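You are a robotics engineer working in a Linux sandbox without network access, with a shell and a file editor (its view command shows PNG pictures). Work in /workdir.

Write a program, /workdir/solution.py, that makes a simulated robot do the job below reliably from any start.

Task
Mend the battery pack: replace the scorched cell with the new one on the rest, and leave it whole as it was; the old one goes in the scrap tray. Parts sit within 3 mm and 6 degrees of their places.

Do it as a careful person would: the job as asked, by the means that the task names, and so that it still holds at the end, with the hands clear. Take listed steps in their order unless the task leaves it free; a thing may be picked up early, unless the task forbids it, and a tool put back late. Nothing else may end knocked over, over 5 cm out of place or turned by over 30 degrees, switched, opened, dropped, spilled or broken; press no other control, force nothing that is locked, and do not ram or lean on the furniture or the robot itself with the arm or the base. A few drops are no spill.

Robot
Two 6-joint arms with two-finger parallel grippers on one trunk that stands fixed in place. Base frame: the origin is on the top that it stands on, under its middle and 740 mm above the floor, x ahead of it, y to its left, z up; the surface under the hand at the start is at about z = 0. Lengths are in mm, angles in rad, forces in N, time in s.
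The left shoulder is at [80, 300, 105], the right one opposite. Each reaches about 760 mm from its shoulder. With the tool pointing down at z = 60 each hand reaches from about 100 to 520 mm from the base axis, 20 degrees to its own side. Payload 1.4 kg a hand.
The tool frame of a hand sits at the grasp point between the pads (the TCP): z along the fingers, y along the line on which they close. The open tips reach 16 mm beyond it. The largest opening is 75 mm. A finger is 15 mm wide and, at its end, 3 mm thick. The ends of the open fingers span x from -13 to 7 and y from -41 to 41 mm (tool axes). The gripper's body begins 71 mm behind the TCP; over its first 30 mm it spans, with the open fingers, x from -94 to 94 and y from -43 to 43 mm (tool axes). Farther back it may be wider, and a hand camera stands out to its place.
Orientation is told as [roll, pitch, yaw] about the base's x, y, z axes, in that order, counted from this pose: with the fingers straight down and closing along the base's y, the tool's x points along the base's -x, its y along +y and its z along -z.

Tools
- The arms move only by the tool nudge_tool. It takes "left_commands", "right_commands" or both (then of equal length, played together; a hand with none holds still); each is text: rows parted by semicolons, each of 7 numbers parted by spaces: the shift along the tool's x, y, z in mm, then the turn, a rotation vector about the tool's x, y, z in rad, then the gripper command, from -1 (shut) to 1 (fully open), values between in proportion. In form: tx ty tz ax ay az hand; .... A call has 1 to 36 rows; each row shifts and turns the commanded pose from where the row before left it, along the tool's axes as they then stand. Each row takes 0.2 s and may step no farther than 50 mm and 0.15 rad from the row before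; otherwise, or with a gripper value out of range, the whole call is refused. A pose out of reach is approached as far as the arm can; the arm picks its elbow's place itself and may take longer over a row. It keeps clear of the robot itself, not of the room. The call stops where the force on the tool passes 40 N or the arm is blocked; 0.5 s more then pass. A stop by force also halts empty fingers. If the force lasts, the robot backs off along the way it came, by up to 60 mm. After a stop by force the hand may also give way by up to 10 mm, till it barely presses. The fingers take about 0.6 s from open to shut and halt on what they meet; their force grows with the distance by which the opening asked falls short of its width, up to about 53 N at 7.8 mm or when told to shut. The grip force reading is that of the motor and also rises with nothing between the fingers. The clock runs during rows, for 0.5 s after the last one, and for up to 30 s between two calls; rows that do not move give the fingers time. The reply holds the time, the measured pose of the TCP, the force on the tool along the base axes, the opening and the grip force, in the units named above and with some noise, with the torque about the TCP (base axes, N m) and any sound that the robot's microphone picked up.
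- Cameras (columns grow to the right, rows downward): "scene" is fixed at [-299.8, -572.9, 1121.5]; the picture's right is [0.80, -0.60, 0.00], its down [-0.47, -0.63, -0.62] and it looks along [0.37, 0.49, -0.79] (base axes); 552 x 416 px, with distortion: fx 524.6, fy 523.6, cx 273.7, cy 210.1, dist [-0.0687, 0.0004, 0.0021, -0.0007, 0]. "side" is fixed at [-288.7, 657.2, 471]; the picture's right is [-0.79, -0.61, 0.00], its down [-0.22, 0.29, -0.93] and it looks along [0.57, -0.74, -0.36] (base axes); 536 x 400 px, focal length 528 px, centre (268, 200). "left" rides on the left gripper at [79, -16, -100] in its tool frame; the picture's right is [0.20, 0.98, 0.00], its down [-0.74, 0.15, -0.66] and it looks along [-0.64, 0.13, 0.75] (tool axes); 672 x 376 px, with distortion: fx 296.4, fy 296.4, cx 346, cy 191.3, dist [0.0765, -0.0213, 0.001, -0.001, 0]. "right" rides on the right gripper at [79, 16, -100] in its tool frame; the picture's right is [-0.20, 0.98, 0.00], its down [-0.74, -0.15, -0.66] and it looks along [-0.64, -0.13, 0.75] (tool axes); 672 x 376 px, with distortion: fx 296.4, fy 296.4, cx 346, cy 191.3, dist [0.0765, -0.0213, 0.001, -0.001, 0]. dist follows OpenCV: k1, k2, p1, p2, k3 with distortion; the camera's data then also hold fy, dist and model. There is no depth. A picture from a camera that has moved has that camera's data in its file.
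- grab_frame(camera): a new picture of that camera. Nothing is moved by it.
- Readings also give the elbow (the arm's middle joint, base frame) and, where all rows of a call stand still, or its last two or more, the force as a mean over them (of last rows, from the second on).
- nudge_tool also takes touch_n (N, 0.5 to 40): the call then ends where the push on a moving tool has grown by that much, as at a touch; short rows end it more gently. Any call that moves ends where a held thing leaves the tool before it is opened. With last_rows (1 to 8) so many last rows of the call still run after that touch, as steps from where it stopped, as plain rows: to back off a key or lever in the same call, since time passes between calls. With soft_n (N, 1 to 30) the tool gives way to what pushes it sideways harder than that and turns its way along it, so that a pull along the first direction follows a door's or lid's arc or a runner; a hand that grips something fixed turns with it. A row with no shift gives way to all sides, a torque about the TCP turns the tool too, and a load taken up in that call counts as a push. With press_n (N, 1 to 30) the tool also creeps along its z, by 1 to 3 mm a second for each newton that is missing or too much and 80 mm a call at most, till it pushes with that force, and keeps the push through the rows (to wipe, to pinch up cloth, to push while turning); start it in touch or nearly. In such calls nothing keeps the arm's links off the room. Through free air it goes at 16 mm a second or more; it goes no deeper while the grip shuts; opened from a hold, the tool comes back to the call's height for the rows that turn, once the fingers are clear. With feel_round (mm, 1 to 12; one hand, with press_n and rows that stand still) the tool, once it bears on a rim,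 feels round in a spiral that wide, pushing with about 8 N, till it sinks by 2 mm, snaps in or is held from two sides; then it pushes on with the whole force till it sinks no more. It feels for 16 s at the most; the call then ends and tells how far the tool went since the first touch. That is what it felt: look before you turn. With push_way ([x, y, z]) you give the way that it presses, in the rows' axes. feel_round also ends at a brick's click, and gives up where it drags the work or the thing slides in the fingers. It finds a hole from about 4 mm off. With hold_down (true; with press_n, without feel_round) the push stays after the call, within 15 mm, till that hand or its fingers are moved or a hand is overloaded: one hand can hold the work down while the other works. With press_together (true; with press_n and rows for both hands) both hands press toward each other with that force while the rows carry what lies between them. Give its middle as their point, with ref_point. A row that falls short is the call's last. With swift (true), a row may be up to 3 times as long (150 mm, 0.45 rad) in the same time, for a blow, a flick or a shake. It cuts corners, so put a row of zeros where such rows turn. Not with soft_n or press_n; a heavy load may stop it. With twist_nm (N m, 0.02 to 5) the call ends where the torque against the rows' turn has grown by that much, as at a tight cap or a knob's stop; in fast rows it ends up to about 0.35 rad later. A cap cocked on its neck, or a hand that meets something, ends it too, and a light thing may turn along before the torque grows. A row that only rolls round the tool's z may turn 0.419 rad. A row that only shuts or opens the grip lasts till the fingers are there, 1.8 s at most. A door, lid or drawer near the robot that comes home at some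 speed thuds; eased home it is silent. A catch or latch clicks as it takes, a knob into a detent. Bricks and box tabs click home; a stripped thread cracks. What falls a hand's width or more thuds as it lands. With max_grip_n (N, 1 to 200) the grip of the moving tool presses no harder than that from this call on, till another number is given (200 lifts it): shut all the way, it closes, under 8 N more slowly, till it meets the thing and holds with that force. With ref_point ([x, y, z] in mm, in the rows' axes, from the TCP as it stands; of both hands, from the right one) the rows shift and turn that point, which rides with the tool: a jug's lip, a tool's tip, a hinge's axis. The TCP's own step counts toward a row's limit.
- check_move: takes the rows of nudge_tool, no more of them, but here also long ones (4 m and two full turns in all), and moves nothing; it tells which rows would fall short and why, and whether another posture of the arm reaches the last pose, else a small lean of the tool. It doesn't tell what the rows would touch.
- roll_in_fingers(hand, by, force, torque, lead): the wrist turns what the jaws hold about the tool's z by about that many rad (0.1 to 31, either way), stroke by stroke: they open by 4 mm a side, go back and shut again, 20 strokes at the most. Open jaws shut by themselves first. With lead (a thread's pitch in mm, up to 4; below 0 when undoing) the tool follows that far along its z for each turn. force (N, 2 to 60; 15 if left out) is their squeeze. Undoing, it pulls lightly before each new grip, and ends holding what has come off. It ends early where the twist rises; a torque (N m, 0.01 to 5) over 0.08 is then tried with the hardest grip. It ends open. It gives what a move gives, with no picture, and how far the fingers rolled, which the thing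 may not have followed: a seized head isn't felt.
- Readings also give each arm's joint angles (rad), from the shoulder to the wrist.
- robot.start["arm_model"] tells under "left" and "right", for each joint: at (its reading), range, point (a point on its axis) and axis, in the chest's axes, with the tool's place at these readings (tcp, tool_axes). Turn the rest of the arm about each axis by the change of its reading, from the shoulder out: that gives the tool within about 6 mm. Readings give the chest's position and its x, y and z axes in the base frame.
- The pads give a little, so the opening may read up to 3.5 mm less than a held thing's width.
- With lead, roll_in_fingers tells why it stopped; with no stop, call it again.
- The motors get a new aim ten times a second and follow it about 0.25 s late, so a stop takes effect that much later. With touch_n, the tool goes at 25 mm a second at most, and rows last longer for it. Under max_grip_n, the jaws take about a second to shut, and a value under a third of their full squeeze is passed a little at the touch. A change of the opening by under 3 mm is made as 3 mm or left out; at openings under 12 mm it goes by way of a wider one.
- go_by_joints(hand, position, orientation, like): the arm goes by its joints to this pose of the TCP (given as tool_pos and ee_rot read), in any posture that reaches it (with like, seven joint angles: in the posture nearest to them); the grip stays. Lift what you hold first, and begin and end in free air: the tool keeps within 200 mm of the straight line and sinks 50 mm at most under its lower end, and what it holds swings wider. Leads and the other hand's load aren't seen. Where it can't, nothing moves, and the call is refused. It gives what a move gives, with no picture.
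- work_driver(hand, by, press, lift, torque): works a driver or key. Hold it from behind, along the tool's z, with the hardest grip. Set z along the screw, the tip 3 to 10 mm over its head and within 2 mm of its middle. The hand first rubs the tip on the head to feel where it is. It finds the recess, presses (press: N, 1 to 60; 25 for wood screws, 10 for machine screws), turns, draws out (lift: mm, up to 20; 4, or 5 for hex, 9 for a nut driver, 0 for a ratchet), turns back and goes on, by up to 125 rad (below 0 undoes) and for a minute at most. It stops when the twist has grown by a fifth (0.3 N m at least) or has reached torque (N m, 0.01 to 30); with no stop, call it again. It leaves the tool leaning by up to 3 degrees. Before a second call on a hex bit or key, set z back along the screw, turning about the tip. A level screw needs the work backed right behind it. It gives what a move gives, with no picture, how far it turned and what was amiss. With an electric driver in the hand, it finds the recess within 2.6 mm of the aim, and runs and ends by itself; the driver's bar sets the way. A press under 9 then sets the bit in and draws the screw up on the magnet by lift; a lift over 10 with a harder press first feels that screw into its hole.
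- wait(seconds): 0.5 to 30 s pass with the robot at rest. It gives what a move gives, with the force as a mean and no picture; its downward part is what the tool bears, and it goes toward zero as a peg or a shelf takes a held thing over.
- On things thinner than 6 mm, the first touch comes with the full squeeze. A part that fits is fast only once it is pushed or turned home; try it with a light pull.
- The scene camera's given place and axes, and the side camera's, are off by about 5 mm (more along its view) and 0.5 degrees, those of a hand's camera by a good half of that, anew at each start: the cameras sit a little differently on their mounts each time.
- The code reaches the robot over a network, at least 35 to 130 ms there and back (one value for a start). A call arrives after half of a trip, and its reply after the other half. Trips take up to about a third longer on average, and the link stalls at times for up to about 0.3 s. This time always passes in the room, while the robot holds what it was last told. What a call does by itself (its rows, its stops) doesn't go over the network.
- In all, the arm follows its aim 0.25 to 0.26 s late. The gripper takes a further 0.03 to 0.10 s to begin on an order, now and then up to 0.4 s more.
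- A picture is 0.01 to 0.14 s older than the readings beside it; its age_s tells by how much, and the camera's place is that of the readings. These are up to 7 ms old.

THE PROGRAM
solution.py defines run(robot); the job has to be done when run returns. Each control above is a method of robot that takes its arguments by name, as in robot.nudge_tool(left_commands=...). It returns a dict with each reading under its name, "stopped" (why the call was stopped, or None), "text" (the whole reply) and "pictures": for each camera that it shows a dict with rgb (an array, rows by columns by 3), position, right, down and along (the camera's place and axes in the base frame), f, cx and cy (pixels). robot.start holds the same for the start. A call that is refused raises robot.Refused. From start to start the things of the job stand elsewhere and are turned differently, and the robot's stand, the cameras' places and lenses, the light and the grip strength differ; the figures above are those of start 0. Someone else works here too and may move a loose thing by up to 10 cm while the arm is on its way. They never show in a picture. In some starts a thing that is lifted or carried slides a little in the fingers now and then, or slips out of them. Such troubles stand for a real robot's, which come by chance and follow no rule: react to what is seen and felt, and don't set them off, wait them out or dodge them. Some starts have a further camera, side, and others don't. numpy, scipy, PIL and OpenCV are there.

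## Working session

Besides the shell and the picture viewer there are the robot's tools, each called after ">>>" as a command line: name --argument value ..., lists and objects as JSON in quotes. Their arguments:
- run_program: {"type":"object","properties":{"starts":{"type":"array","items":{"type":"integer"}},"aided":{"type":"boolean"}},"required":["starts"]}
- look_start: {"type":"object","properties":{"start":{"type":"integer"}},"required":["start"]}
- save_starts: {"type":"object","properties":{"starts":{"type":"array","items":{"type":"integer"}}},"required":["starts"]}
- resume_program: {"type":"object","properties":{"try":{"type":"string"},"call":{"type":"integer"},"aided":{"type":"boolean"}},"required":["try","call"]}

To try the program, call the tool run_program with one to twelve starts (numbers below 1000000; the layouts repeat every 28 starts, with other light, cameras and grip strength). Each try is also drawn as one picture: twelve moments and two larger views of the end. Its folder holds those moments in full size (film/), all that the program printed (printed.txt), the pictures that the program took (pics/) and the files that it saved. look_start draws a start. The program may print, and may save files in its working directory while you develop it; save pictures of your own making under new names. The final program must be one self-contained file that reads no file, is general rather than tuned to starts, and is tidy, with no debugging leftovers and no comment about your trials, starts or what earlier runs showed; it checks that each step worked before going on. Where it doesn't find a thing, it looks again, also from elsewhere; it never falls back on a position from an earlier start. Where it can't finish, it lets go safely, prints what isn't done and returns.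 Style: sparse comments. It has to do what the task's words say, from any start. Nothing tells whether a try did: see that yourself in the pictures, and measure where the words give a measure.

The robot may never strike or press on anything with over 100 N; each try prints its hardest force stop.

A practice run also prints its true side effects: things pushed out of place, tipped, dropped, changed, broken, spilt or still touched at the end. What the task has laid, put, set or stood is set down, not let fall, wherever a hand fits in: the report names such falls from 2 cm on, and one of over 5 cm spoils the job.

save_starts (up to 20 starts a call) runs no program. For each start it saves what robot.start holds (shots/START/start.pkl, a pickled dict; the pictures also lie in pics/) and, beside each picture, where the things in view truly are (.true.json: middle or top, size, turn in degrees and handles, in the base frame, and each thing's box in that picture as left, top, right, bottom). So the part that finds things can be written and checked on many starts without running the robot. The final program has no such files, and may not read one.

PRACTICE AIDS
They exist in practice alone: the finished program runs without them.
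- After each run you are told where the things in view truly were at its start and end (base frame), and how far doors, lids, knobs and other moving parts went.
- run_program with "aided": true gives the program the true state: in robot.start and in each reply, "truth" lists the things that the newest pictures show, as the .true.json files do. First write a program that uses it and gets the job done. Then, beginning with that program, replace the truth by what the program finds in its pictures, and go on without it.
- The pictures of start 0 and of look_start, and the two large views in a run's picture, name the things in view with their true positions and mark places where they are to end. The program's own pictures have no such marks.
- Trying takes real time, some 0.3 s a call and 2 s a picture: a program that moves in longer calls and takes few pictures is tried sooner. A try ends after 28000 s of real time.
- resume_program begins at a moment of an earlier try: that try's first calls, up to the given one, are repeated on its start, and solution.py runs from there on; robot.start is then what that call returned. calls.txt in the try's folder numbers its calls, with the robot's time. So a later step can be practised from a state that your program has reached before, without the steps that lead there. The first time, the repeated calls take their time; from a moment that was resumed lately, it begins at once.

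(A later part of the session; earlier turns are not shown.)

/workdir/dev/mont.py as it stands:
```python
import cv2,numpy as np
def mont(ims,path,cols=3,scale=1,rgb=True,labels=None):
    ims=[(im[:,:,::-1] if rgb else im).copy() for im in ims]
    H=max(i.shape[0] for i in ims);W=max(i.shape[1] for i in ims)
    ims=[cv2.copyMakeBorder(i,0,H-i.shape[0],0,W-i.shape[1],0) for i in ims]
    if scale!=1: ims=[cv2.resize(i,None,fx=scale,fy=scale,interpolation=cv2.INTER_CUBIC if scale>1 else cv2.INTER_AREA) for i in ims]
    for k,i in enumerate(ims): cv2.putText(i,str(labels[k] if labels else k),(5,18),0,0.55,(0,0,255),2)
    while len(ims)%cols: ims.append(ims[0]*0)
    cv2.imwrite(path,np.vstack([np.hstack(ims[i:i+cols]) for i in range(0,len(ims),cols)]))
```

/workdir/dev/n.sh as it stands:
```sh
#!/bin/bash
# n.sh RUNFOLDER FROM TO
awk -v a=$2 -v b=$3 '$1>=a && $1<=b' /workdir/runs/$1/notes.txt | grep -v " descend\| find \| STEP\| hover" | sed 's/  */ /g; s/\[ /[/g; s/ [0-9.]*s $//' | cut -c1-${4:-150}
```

View /workdir/v/a.png

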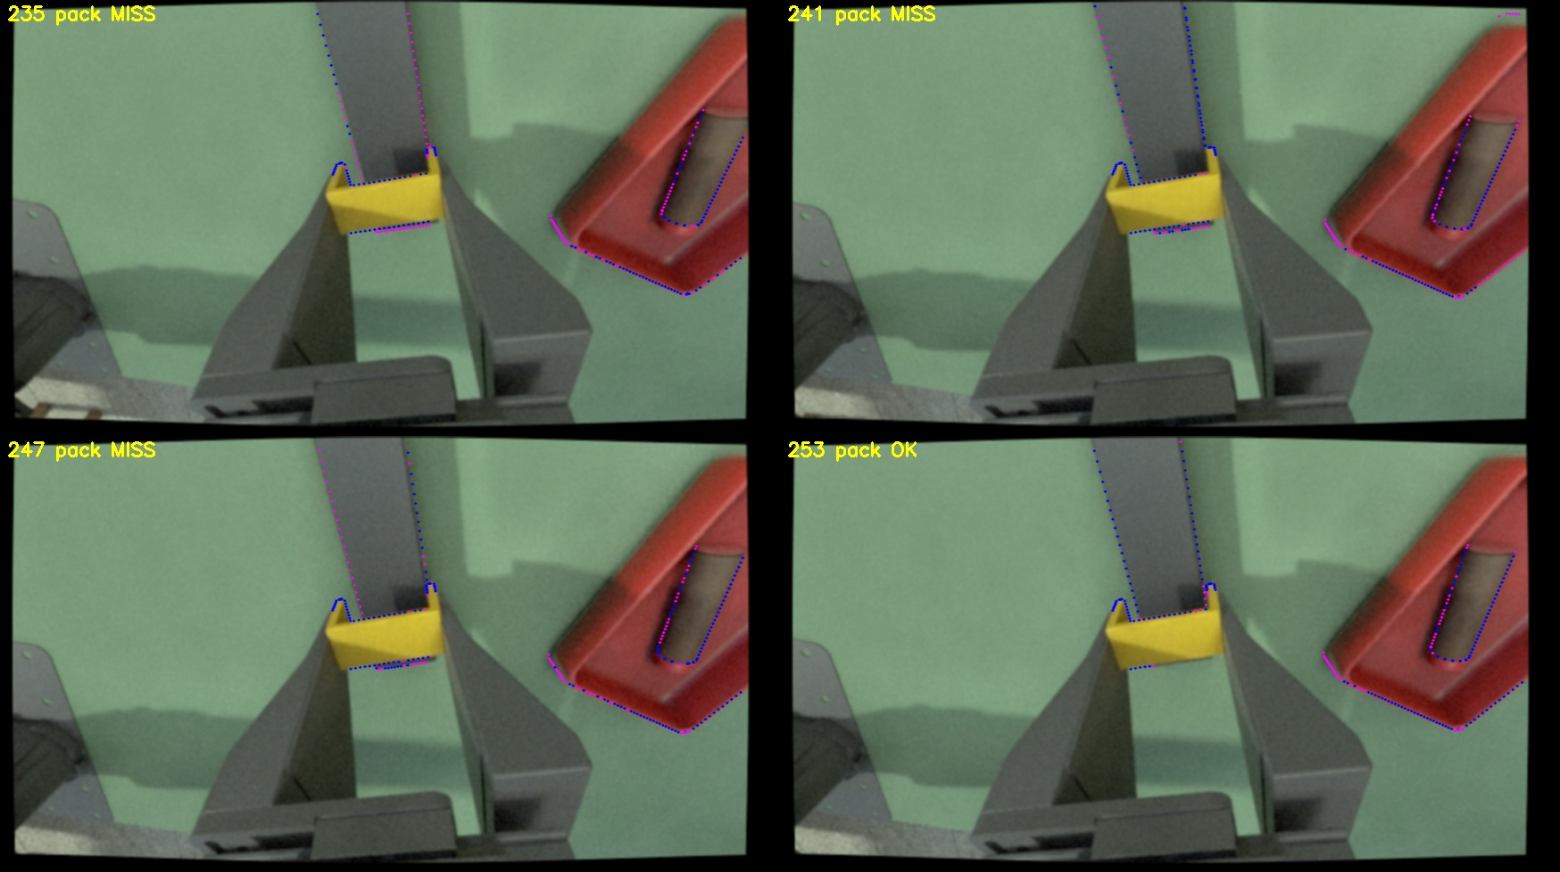

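```bash
cd /workdir && dev/n.sh 053_start3014 208 345 130 | grep -v "settle\| grip\|release\|withdraw\|recover"; echo; dev/n.sh 053_start3017 74 86 150; echo; dev/n.sh 053_start3016 122 146 150 | grep -v settle
```

```text
208 431.9 look r lid OK [-0.1 -0. -0.1] [-0.1 -0. 0. ] lid 0.86; conn 0.68; clip 0.97 0.2s lid(-0,6,1|1)
208 431.9 misfit [0.8 -0.1 -0.1 0.8 -0.5 -0.3]
211 437.3 pick clip pack .
212 443.4 close_on left clip T(-2,0,9|180,t0) 62.9
214 449.4 look l clip OK [-64.9 25.6 -0.1] [-0.3 0.2 9.9] lid 0.64; clip 0.67 0.3s cli(-1,4,4|1)
216 451.5 look l clip OK [-2.4 0.1 -3.7] [-0.1 90. 0.1] lid 0.85; clip 0.90 0.5s cli(-1,6,0|78)
216 451.5 SETBACK the clip has to be reached another way
216 451.5 stand_up clip
216 451.5 pick clip . .
217 459.3 close_on right clip T(-12,-0,7|0,t50) 62.9
219 463.8 look r clip OK [-2.8 0.9 -2.7] [0.4 0.5 0.3] lid 1.00; clip 1.00 0.3s cli(-1,6,0|-15)
221 466.5 look r clip OK [-0.5 1.1 -0.1] [0.1 0.1 0.2] lid 0.76; clip 0.98 0.2s cli(-1,7,0|31)
226 474.4 lay_down right . T(334,213,14|120,t9)
228 482.4 look r clip OK [-1.3 0.2 -0.3] [-0. -0.5 0.2] clip 1.00; lid 1.00 0.2s cli(-1,6,3|-0)
233 489.8 SETBACK something lies under the clip
234 491.8 park clip pack .
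234 491.8 lay_down right . T(435,-30,9|39,t90)
236 498.9 look r clip OK [-0.1 0.1 -0.2] [0. 0.1 0. ] clip 0.88; scra 0.82; clip 0.92 0.2s cli(1,6,1|-45)
241 506.6 look r clip OK [-0.6 -0.9 -0.9] [0.3 -0. -0.3] scra 0.94; clip 1.00; clip 0.80 0.2s cli(0,6,0|-8)
241 506.6 pick clip pack .
241 506.6 close_on right clip T(-13,-0,-1|-180,t82) 62.9
244 517.9 look r clip OK [1.6 -0. 3.4] [-0.4 -0.3 0.1] lid 0.78; clip 0.92; clip 0.94 0.3s cli(-0,7,0|-27)
246 520.6 look r clip OK [0.1 -0.2 -0.2] [-0. -0. -0.] lid 0.78; clip 1.00; clip 1.00 0.2s cli(-0,7,0|-35)
253 530.3 park clip pack .
253 530.3 lay_down right . T(395,-50,9|39,t90)
255 535.7 look r clip OK [-0.2 -0.5 -0.7] [0. 0.8 -0.4] clip 0.96; conn+lid 0.86; clip 0.95 0.3s cli(-1,7,-1|-90)
261 544.9 look r clip OK [0. -0.3 0.1] [-0.2 -0. -0. ] conn+lid 0.78; clip 0.92; clip 1.00 0.2s cli(-0,7,0|-71)
261 544.9 pick clip pack .
261 544.9 close_on right clip T(-13,-0,-1|-180,t82) 62.9
263 546.6 look r clip OK [-0.2 -0. -0.2] [-0.2 0.1 0. ] conn+lid 0.81; clip 0.83; clip 0.82 0.2s cli(-0,7,0|-42)
265 549.2 look r clip OK [-0.1 -0. 0.2] [0.1 -0.1 -0. ] conn+lid 0.82; clip 0.98; clip 0.77 0.2s cli(-0,7,0|27)
269 556.1 park clip pack .
269 556.1 lay_down right . T(395,-50,9|39,t90)
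271 560.5 look r clip OK [0.7 -0.3 0.1] [-0. 0.7 -0.1] clip 0.87; conn+lid 0.97; clip 0.96 0.2s cli(0,6,0|-56)
276 568.2 look r clip OK [-0. -0.5 1.2] [-0.8 0. -0. ] conn+lid 0.89; clip 0.94; clip 0.94 0.2s cli(1,7,0|83)
276 568.2 pick clip pack .
276 568.2 close_on right clip T(-13,-0,-1|-180,t82) 62.9
278 570.1 look r clip OK [-0.4 -0. -0.4] [-0.1 0.1 -0. ] conn+lid 0.89; clip 0.85; clip 0.80 0.2s cli(1,7,0|67)
280 572.5 look r clip OK [0.4 0.3 0.2] [0.1 -0.1 0. ] conn+lid 0.92; clip 0.96; clip 0.90 0.2s cli(0,6,0|78)
284 579.4 park clip pack .
284 579.4 lay_down right . T(395,-50,9|40,t90)
286 583.6 look r clip OK [0.4 -0.3 0.1] [0.1 0.7 -0.2] clip 0.88; conn+lid 0.91; clip 0.96 0.2s cli(0,7,0|-86)
291 591.3 look r clip OK [-0.1 -0.3 0.3] [0. -0. -0.1] conn+lid 0.84; clip 0.89; clip 0.96 0.2s cli(-0,7,0|-44)
291 591.3 SETBACK no grasp takes the clip to its place
291 591.3 stand_up clip
291 591.3 pick clip . .
293 602.1 close_on left clip T(-12,-0,6|0,t58) 62.9
295 606.3 look l clip OK [-2.2 0.5 -2.4] [-0.1 0.4 0. ] lid 1.00; scra 0.88; scor 1.00; clip 1.00; clip 1.00 0.3s cli(0,7,0|-3)
297 609.2 look l clip OK [-0. -0.8 -0.3] [-0. -0. -0.1] lid 1.00; scra 0.88; clip 1.00; clip 0.98 0.2s cli(0,7,0|-8)
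302 617.3 lay_down left . T(477,11,15|30,t17)
304 623.7 look l clip OK [-0.1 -0.2 -0.1] [-0.1 -0.5 0.1] clip 1.00 0.2s cli(-1,7,1|-1)
309 631.4 look l clip OK [17. 0.1 -3.2] [-0.2 89.9 0. ] clip 0.98 0.3s cli(-1,8,0|-63)
309 631.4 stand_up clip
309 631.4 pick clip . .
309 631.4 close_on left clip T(-14,-0,-2|-180,t66) 62.9
311 633.9 look l clip OK [-0.2 1.2 0.8] [-0.8 -0.1 0.1] lid 1.00; clip 0.74 0.2s cli(-1,9,0|-58)
313 636.4 look l clip OK [-1.1 -1.3 -1.7] [-1.6 -0.1 -0.1] clip 0.64 0.2s cli(-2,7,0|-24)
318 644.3 park clip . .
318 644.3 lay_down left . T(395,-50,9|-30,t90)
320 659.2 look l clip OK [0.6 -0.5 1.4] [0.2 0.2 0.2] clip 0.97; conn+lid 0.90 0.2s cli(-1,7,1|4)
325 667.1 look l clip OK [-1.1 1.1 -2. ] [-1.9 -0.1 0. ] conn+lid 0.91; clip 0.69 0.2s cli(-3,7,0|4)
325 667.1 pick clip . .
327 676.9 close_on right clip T(-12,-0,-3|0,t82) 62.9
329 681.0 look r clip OK [-0.4 -3.2 1.9] [0.9 -0.3 -0.1] clip 0.96; clip 1.00 0.3s cli(-2,6,0|54)
331 683.5 look r clip OK [0.1 -0.9 0.2] [0.5 -0. -0.1] clip 0.94; clip 0.89 0.2s cli(-1,6,0|63)
338 693.2 park clip . .
338 693.2 lay_down right . T(395,-50,9|16,t90)
340 706.5 look r clip OK [-0.3 -0.1 0.2] [0.2 0.3 0.1] clip 0.87; conn+lid 0.79 0.2s cli(-1,7,0|12)

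 75 200.7 look l pack OK [2.6 2.9 -0.1] [0.4 -0.4 0.3] conn+lid+clip 0.93; scra 1.00 0.2s lid(-7,-1,1|-1)
 77 203.6 look l pack OK [-0.6 0.2 -0. ] [-0.1 0.2 0. ] conn+lid+clip 0.93; scra 0.92 0.3s lid(-7,-1,0|-1)
 79 206.1 settle True [-0.1 -0.2 2.1] [0.4 -0. 0.3]
 81 209.7 push l -35 [198.9 -138. 34.6] F [-0. -1. 27.] other z 427.0 [0. 0. 2.]
 81 209.7 close_on right clip T(-3,-0,11|-0,t32) 62.9
 82 215.2 ! nudge_tool stopped in row 25 (right hand): the arm was blocked; the commanded pose is now the measured one None 
 82 215.2 SETBACK the right hand was held up
 82 215.2 recover
 82 215.2 withdraw
 85 218.7 pull_out clip
 86 229.6 hold_down left lid T(-44,-1,24|71,t29) 0

122 305.7 look r pack OK [0.6 2.6 -0.1] [0.5 -0. 0.1] pack+conn+cell+cell+cell+scor 0.90; new 1.00 0.3s cel(-7,-4,0|-0)
124 308.2 look r pack OK [0.9 -0.6 1.2] [-0.1 -0.1 0.1] pack+conn+cell+cell+cell+scor 0.88; new 1.00 0.2s cel(-7,-4,0|-0)
129 315.6 push r -35 [226.5 34.2 26.2] F [-1. -0. 31.] other z 421.8 [-0. -1. 1.]
129 315.6 close_on left scorched cell T(7,-0,12|-0,t24) 30.8
131 319.4 look l pack OK [-0.3 -2.5 0.1] [-0.2 -0. 0.1] pack+conn+cell+cell+scor 0.85; scra 0.99; new 0.95; lid 0.68; clip 0.63; clip 1.00 0.3s cel(-7
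133 322.2 look l pack OK [-0.9 -0.2 0.5] [0.1 0.1 0.2] pack+conn+cell+cell+scor 0.69; scra 0.98; new 0.98; lid 0.88; clip 1.00 0.3s cel(-7,-3,1|0)
135 326.1 grip l 0 16.5
136 327.4 push l 8 [157.1 67.3 25.9] F [-0. 0. -8.] other z 26.6 [-2. -0. 32.]
137 328.7 push l 12 [158.1 67.4 26.3] F [-1. 2. -10.] other z 26.6 [-1. -2. 32.]
138 329.9 push l 16 [158.6 66.8 27.3] F [-1. 2. -11.] other z 26.6 [-1. -2. 32.]
139 331.0 ! nudge_tool None None REACH
139 331.0 SETBACK the left arm came too near the rest of the robot
139 331.0 push l 19 [159. 66.3 28.7] F [-1. 2. -14.] other z 26.6 [-1. -2. 32.]
140 331.8 ! nudge_tool None None REACH
140 331.8 SETBACK the left arm came too near the rest of the robot
140 331.8 push l 23 [159. 66.2 28.7] F [-1. 2. -13.] other z 26.6 [-1. -2. 32.]
141 332.7 ! nudge_tool None None REACH
141 332.7 SETBACK the left arm came too near the rest of the robot
141 332.7 push l 27 [159. 66.2 28.8] F [-1. 2. -12.] other z 26.6 [-2. -1. 30.]
142 333.6 ! nudge_tool None None REACH
142 333.6 SETBACK the left arm came too near the rest of the robot
142 333.6 push l 31 [159.1 66.1 28.9] F [-1. 2. -12.] other z 26.6 [-1. -1. 32.]
143 334.4 ! nudge_tool None None REACH
143 334.4 SETBACK the left arm came too near the rest of the robot
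143 334.4 push l 35 [159.1 66. 29. ] F [-1. 2. -13.] other z 26.6 [-0. -2. 31.]
143 334.4 SETBACK the scorched cell sits too tight
143 334.4 recover
143 334.4 withdraw
146 339.0 grip l 30 30.6
```

```bash
cd /workdir && dev/n.sh 053_start3014 341 395 110 | grep -v "settle\| grip\|release\|withdraw\|recover\|push\|misfit" | head -24; dev/n.sh 053_start3014 227 233 150;  dev/n.sh 053_start3014 304 309 150; ls runs/053_start3014/step_*| tr '\n' ' ' | sed 's/runs.053_start3014.//g'; python3 dev/rv.py 053_start3014 "[219,228,236,297,304,309]"
```

```text
346 714.8 look r clip OK [0.1 0.3 1.6] [1.2 -0. -0. ] conn+lid 0.72; clip 0.92 0.2s cli(-0,7,0|-70)
346 714.8 pick clip . .
347 719.8 close_on left clip T(-12,-0,7|0,t50) 62.9
349 725.6 look l clip OK [-1.1 -0.3 -2.4] [-0.2 0.3 0. ] conn+lid 0.76; scra 0.98; scor 1.00; clip 0.74; clip 
351 728.5 look l clip OK [-0.5 -0.1 -0.8] [-0. 0.2 -0.1] conn+lid 0.63; scra 0.94; clip 1.00; clip 1.00 0.3s c
355 735.5 lay_down left . T(478,31,14|30,t9)
357 740.5 look l clip OK [-0.3 -0.2 -0.2] [0. -0.4 -0. ] clip 1.00 0.2s cli(-0,8,0|0)
362 748.0 look l clip OK [-2.6 -0.9 0.8] [-0.2 -0.1 -0. ] clip 0.82 0.2s cli(-1,7,0|0)
362 748.0 pick clip pack .
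362 748.0 close_on left clip T(-6,0,9|180,t32) 62.9
365 759.0 look l clip OK [2. 2. 0.8] [0.2 -0.2 0.1] clip 0.95 0.2s cli(-1,8,0|0)
367 761.5 look l clip OK [0.1 0. -1. ] [0. 0.1 -0. ] clip 0.95 0.2s cli(-1,8,0|0)
374 775.8 look l pack OK [0.9 -1.3 0.5] [-0.2 -0.2 -0.1] clip 0.75; conn+lid 0.79; scra 0.99; clip 1.00 0.3s l
376 777.8 look l pack OK [0.5 -0.2 0.3] [-0. -0.1 -0. ] clip 0.78; lid 0.92; scra 0.99; clip 0.81 0.3s lid(0,6
376 777.8 lower left clip T(-104,0,15|0,t0) 22 7
383 786.2 look l pack OK [-0.5 0.7 -0.3] [0. 0.1 0.1] clip 0.83; conn+lid 0.81; scra 0.97; clip 0.85 0.3s lid(
383 786.2 press_in left clip T(-104,0,15|0,t0) 35
387 791.8 ! nudge_tool None snap 
391 798.1 pick clip pack .
392 803.5 close_on right clip T(2,-0,9|-0,t0) 62.9
394 809.6 look r clip OK [0.7 -0.3 -0.1] [-0. -0.2 0. ] lid 0.96; clip 0.98 0.2s cli(0,7,-1|-0)
228 482.4 look r clip OK [-1.3 0.2 -0.3] [-0. -0.5 0.2] clip 1.00; lid 1.00 0.2s cli(-1,6,3|-0)
232 487.8 settle False [3.4 -1.5 5. ] [-0.3 0.5 0.3]
233 489.8 SETBACK something lies under the clip
233 489.8 recover
233 489.8 withdraw
304 623.7 look l clip OK [-0.1 -0.2 -0.1] [-0.1 -0.5 0.1] clip 1.00 0.2s cli(-1,7,1|-1)
305 626.0 settle True [-0.3 0.5 -0.1] [-0. 0.3 -0. ]
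306 627.8 release left . T(477,12,13|30,t0) .
307 629.4 grip l 54 53.8
309 631.4 look l clip OK [17. 0.1 -3.2] [-0.2 89.9 0. ] clip 0.98 0.3s cli(-1,8,0|-63)
309 631.4 stand_up clip
309 631.4 pick clip . .
309 631.4 close_on left clip T(-14,-0,-2|-180,t66) 62.9
step_022.pkl step_063.pkl step_071.pkl step_093.pkl step_101.pkl step_110.pkl step_118.pkl step_120.pkl step_143.pkl step_152.pkl step_186.pkl step_211.pkl step_216.pkl step_234.pkl step_291.pkl step_309.pkl step_362.pkl step_391.pkl step_420.pkl step_435.pkl step_437.pkl 
```

View /workdir/v/a.png

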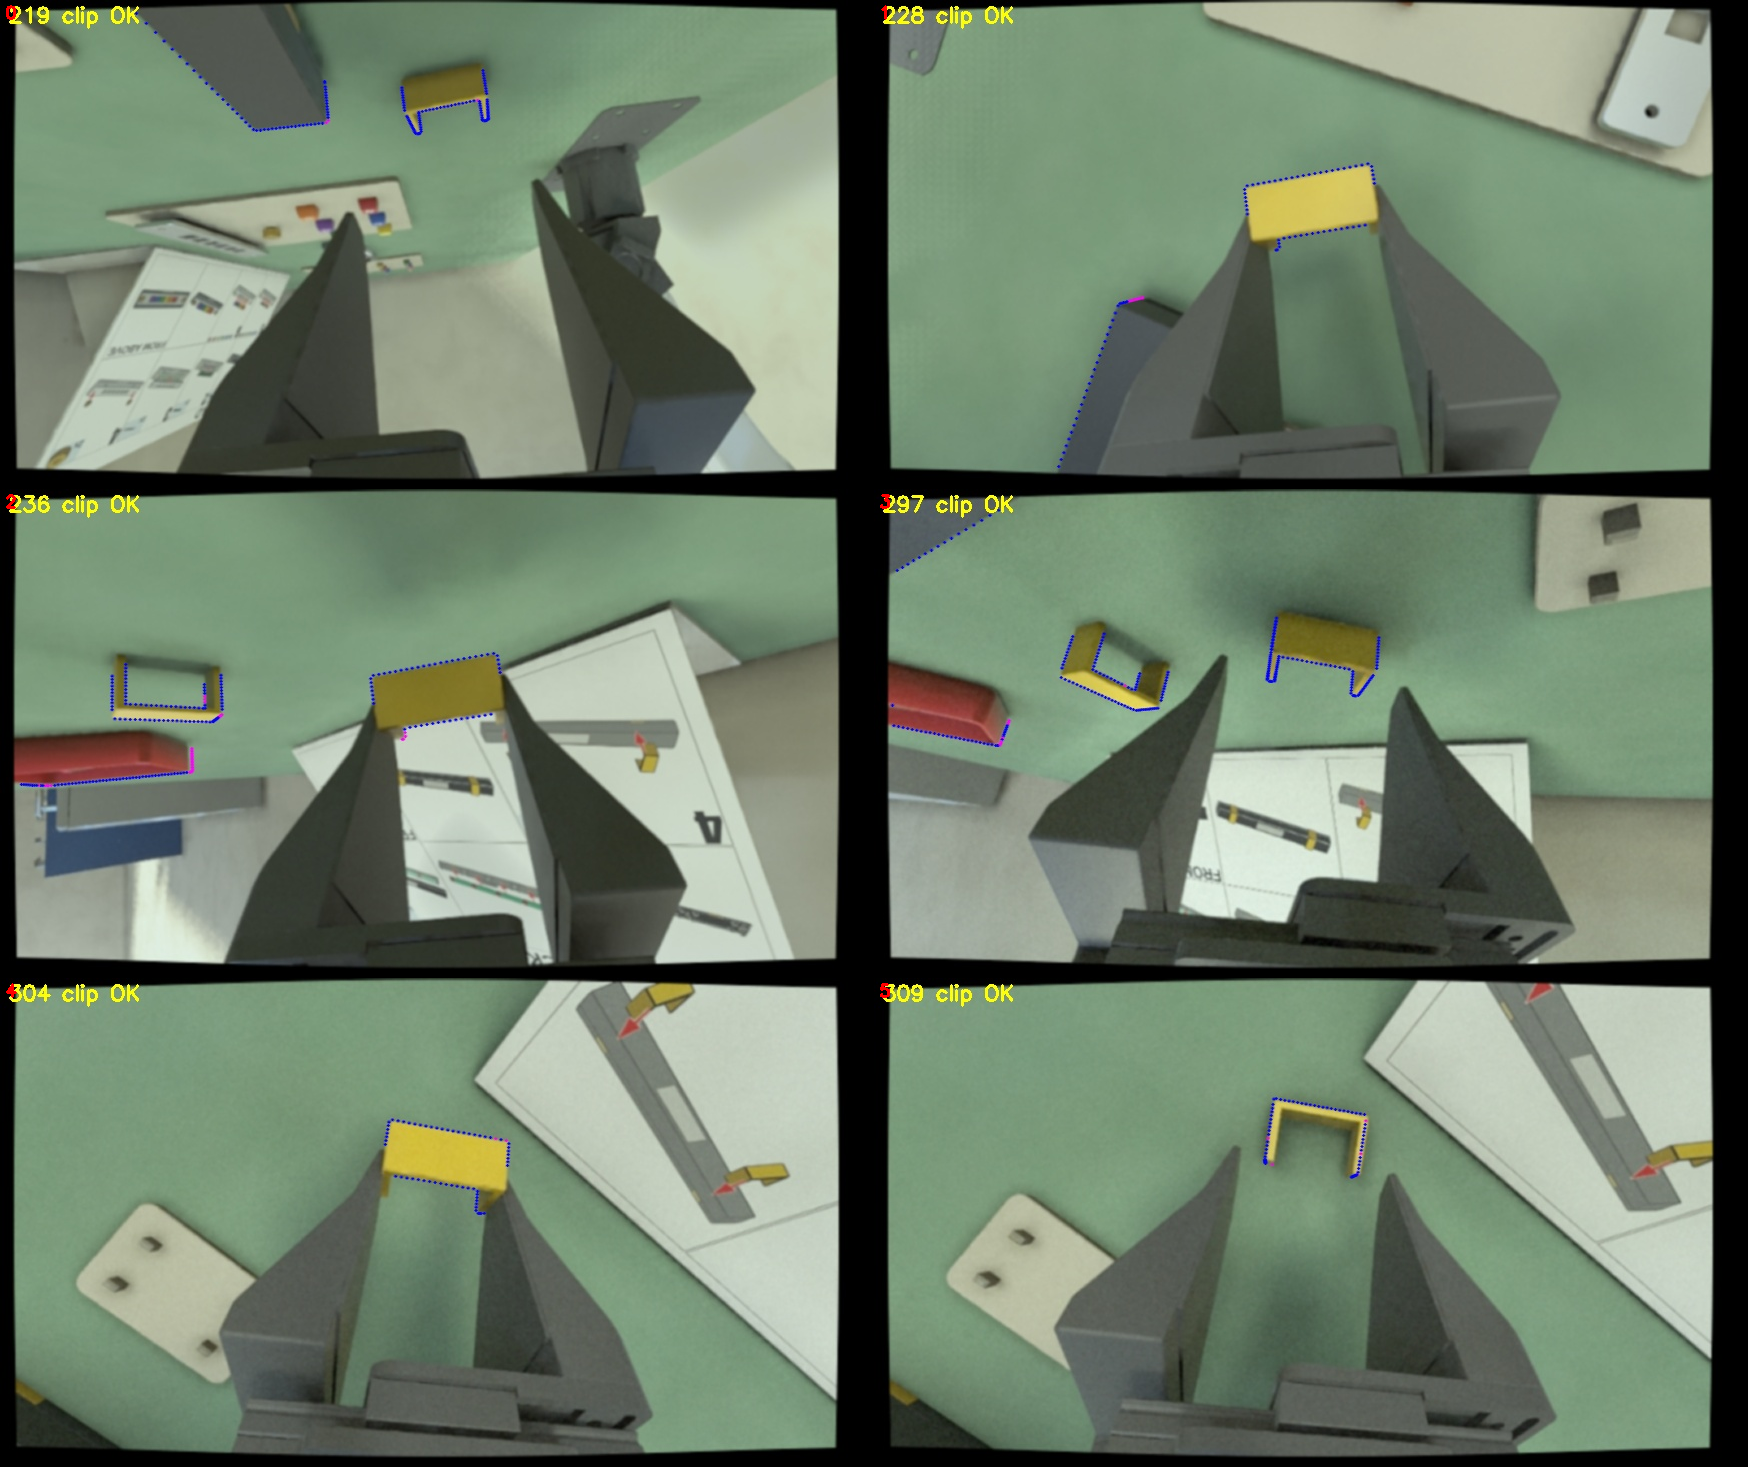

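```bash
cd /workdir && ls && wc -l src/* && diff <(cat src/[a-g]_*.py) dev/solution_final4.py | head -100
```

```text
__pycache__
build.sh
dev
pics
runs
shots
solution.py
src
start0
truth.txt
v
  123 src/a_base.py
  239 src/b_arm.py
  110 src/c_view.py
  110 src/d_parts.py
  406 src/e_scene.py
  347 src/f_plan.py
  606 src/g_task.py
 1941 total
559c559
<         self.parent = self.local = self.laid = self.seen = self.seat = None
---
>         self.parent = self.local = self.seen = self.seat = None
693d692
<         part.laid = local if part.parent else part.laid
896,899c895,896
<         if root in self.clips:
<             # A clip looks the same end for end, so its long axis is taken to have turned the shorter way.
<             found = [T @ turn(Z, np.pi * (np.sum(root.laid[:3, :2] * T[:3, :2] * [0.1, 1]) < 0)) for T in found]
<         return found
---
>         # A clip looks the same end for end, so it is taken to have turned the shorter way.
>         return [T @ turn(Z, np.pi * (root in self.clips and np.sum(root.local[:3, :2] * T[:3, :2]) < 0)) for T in found]
```

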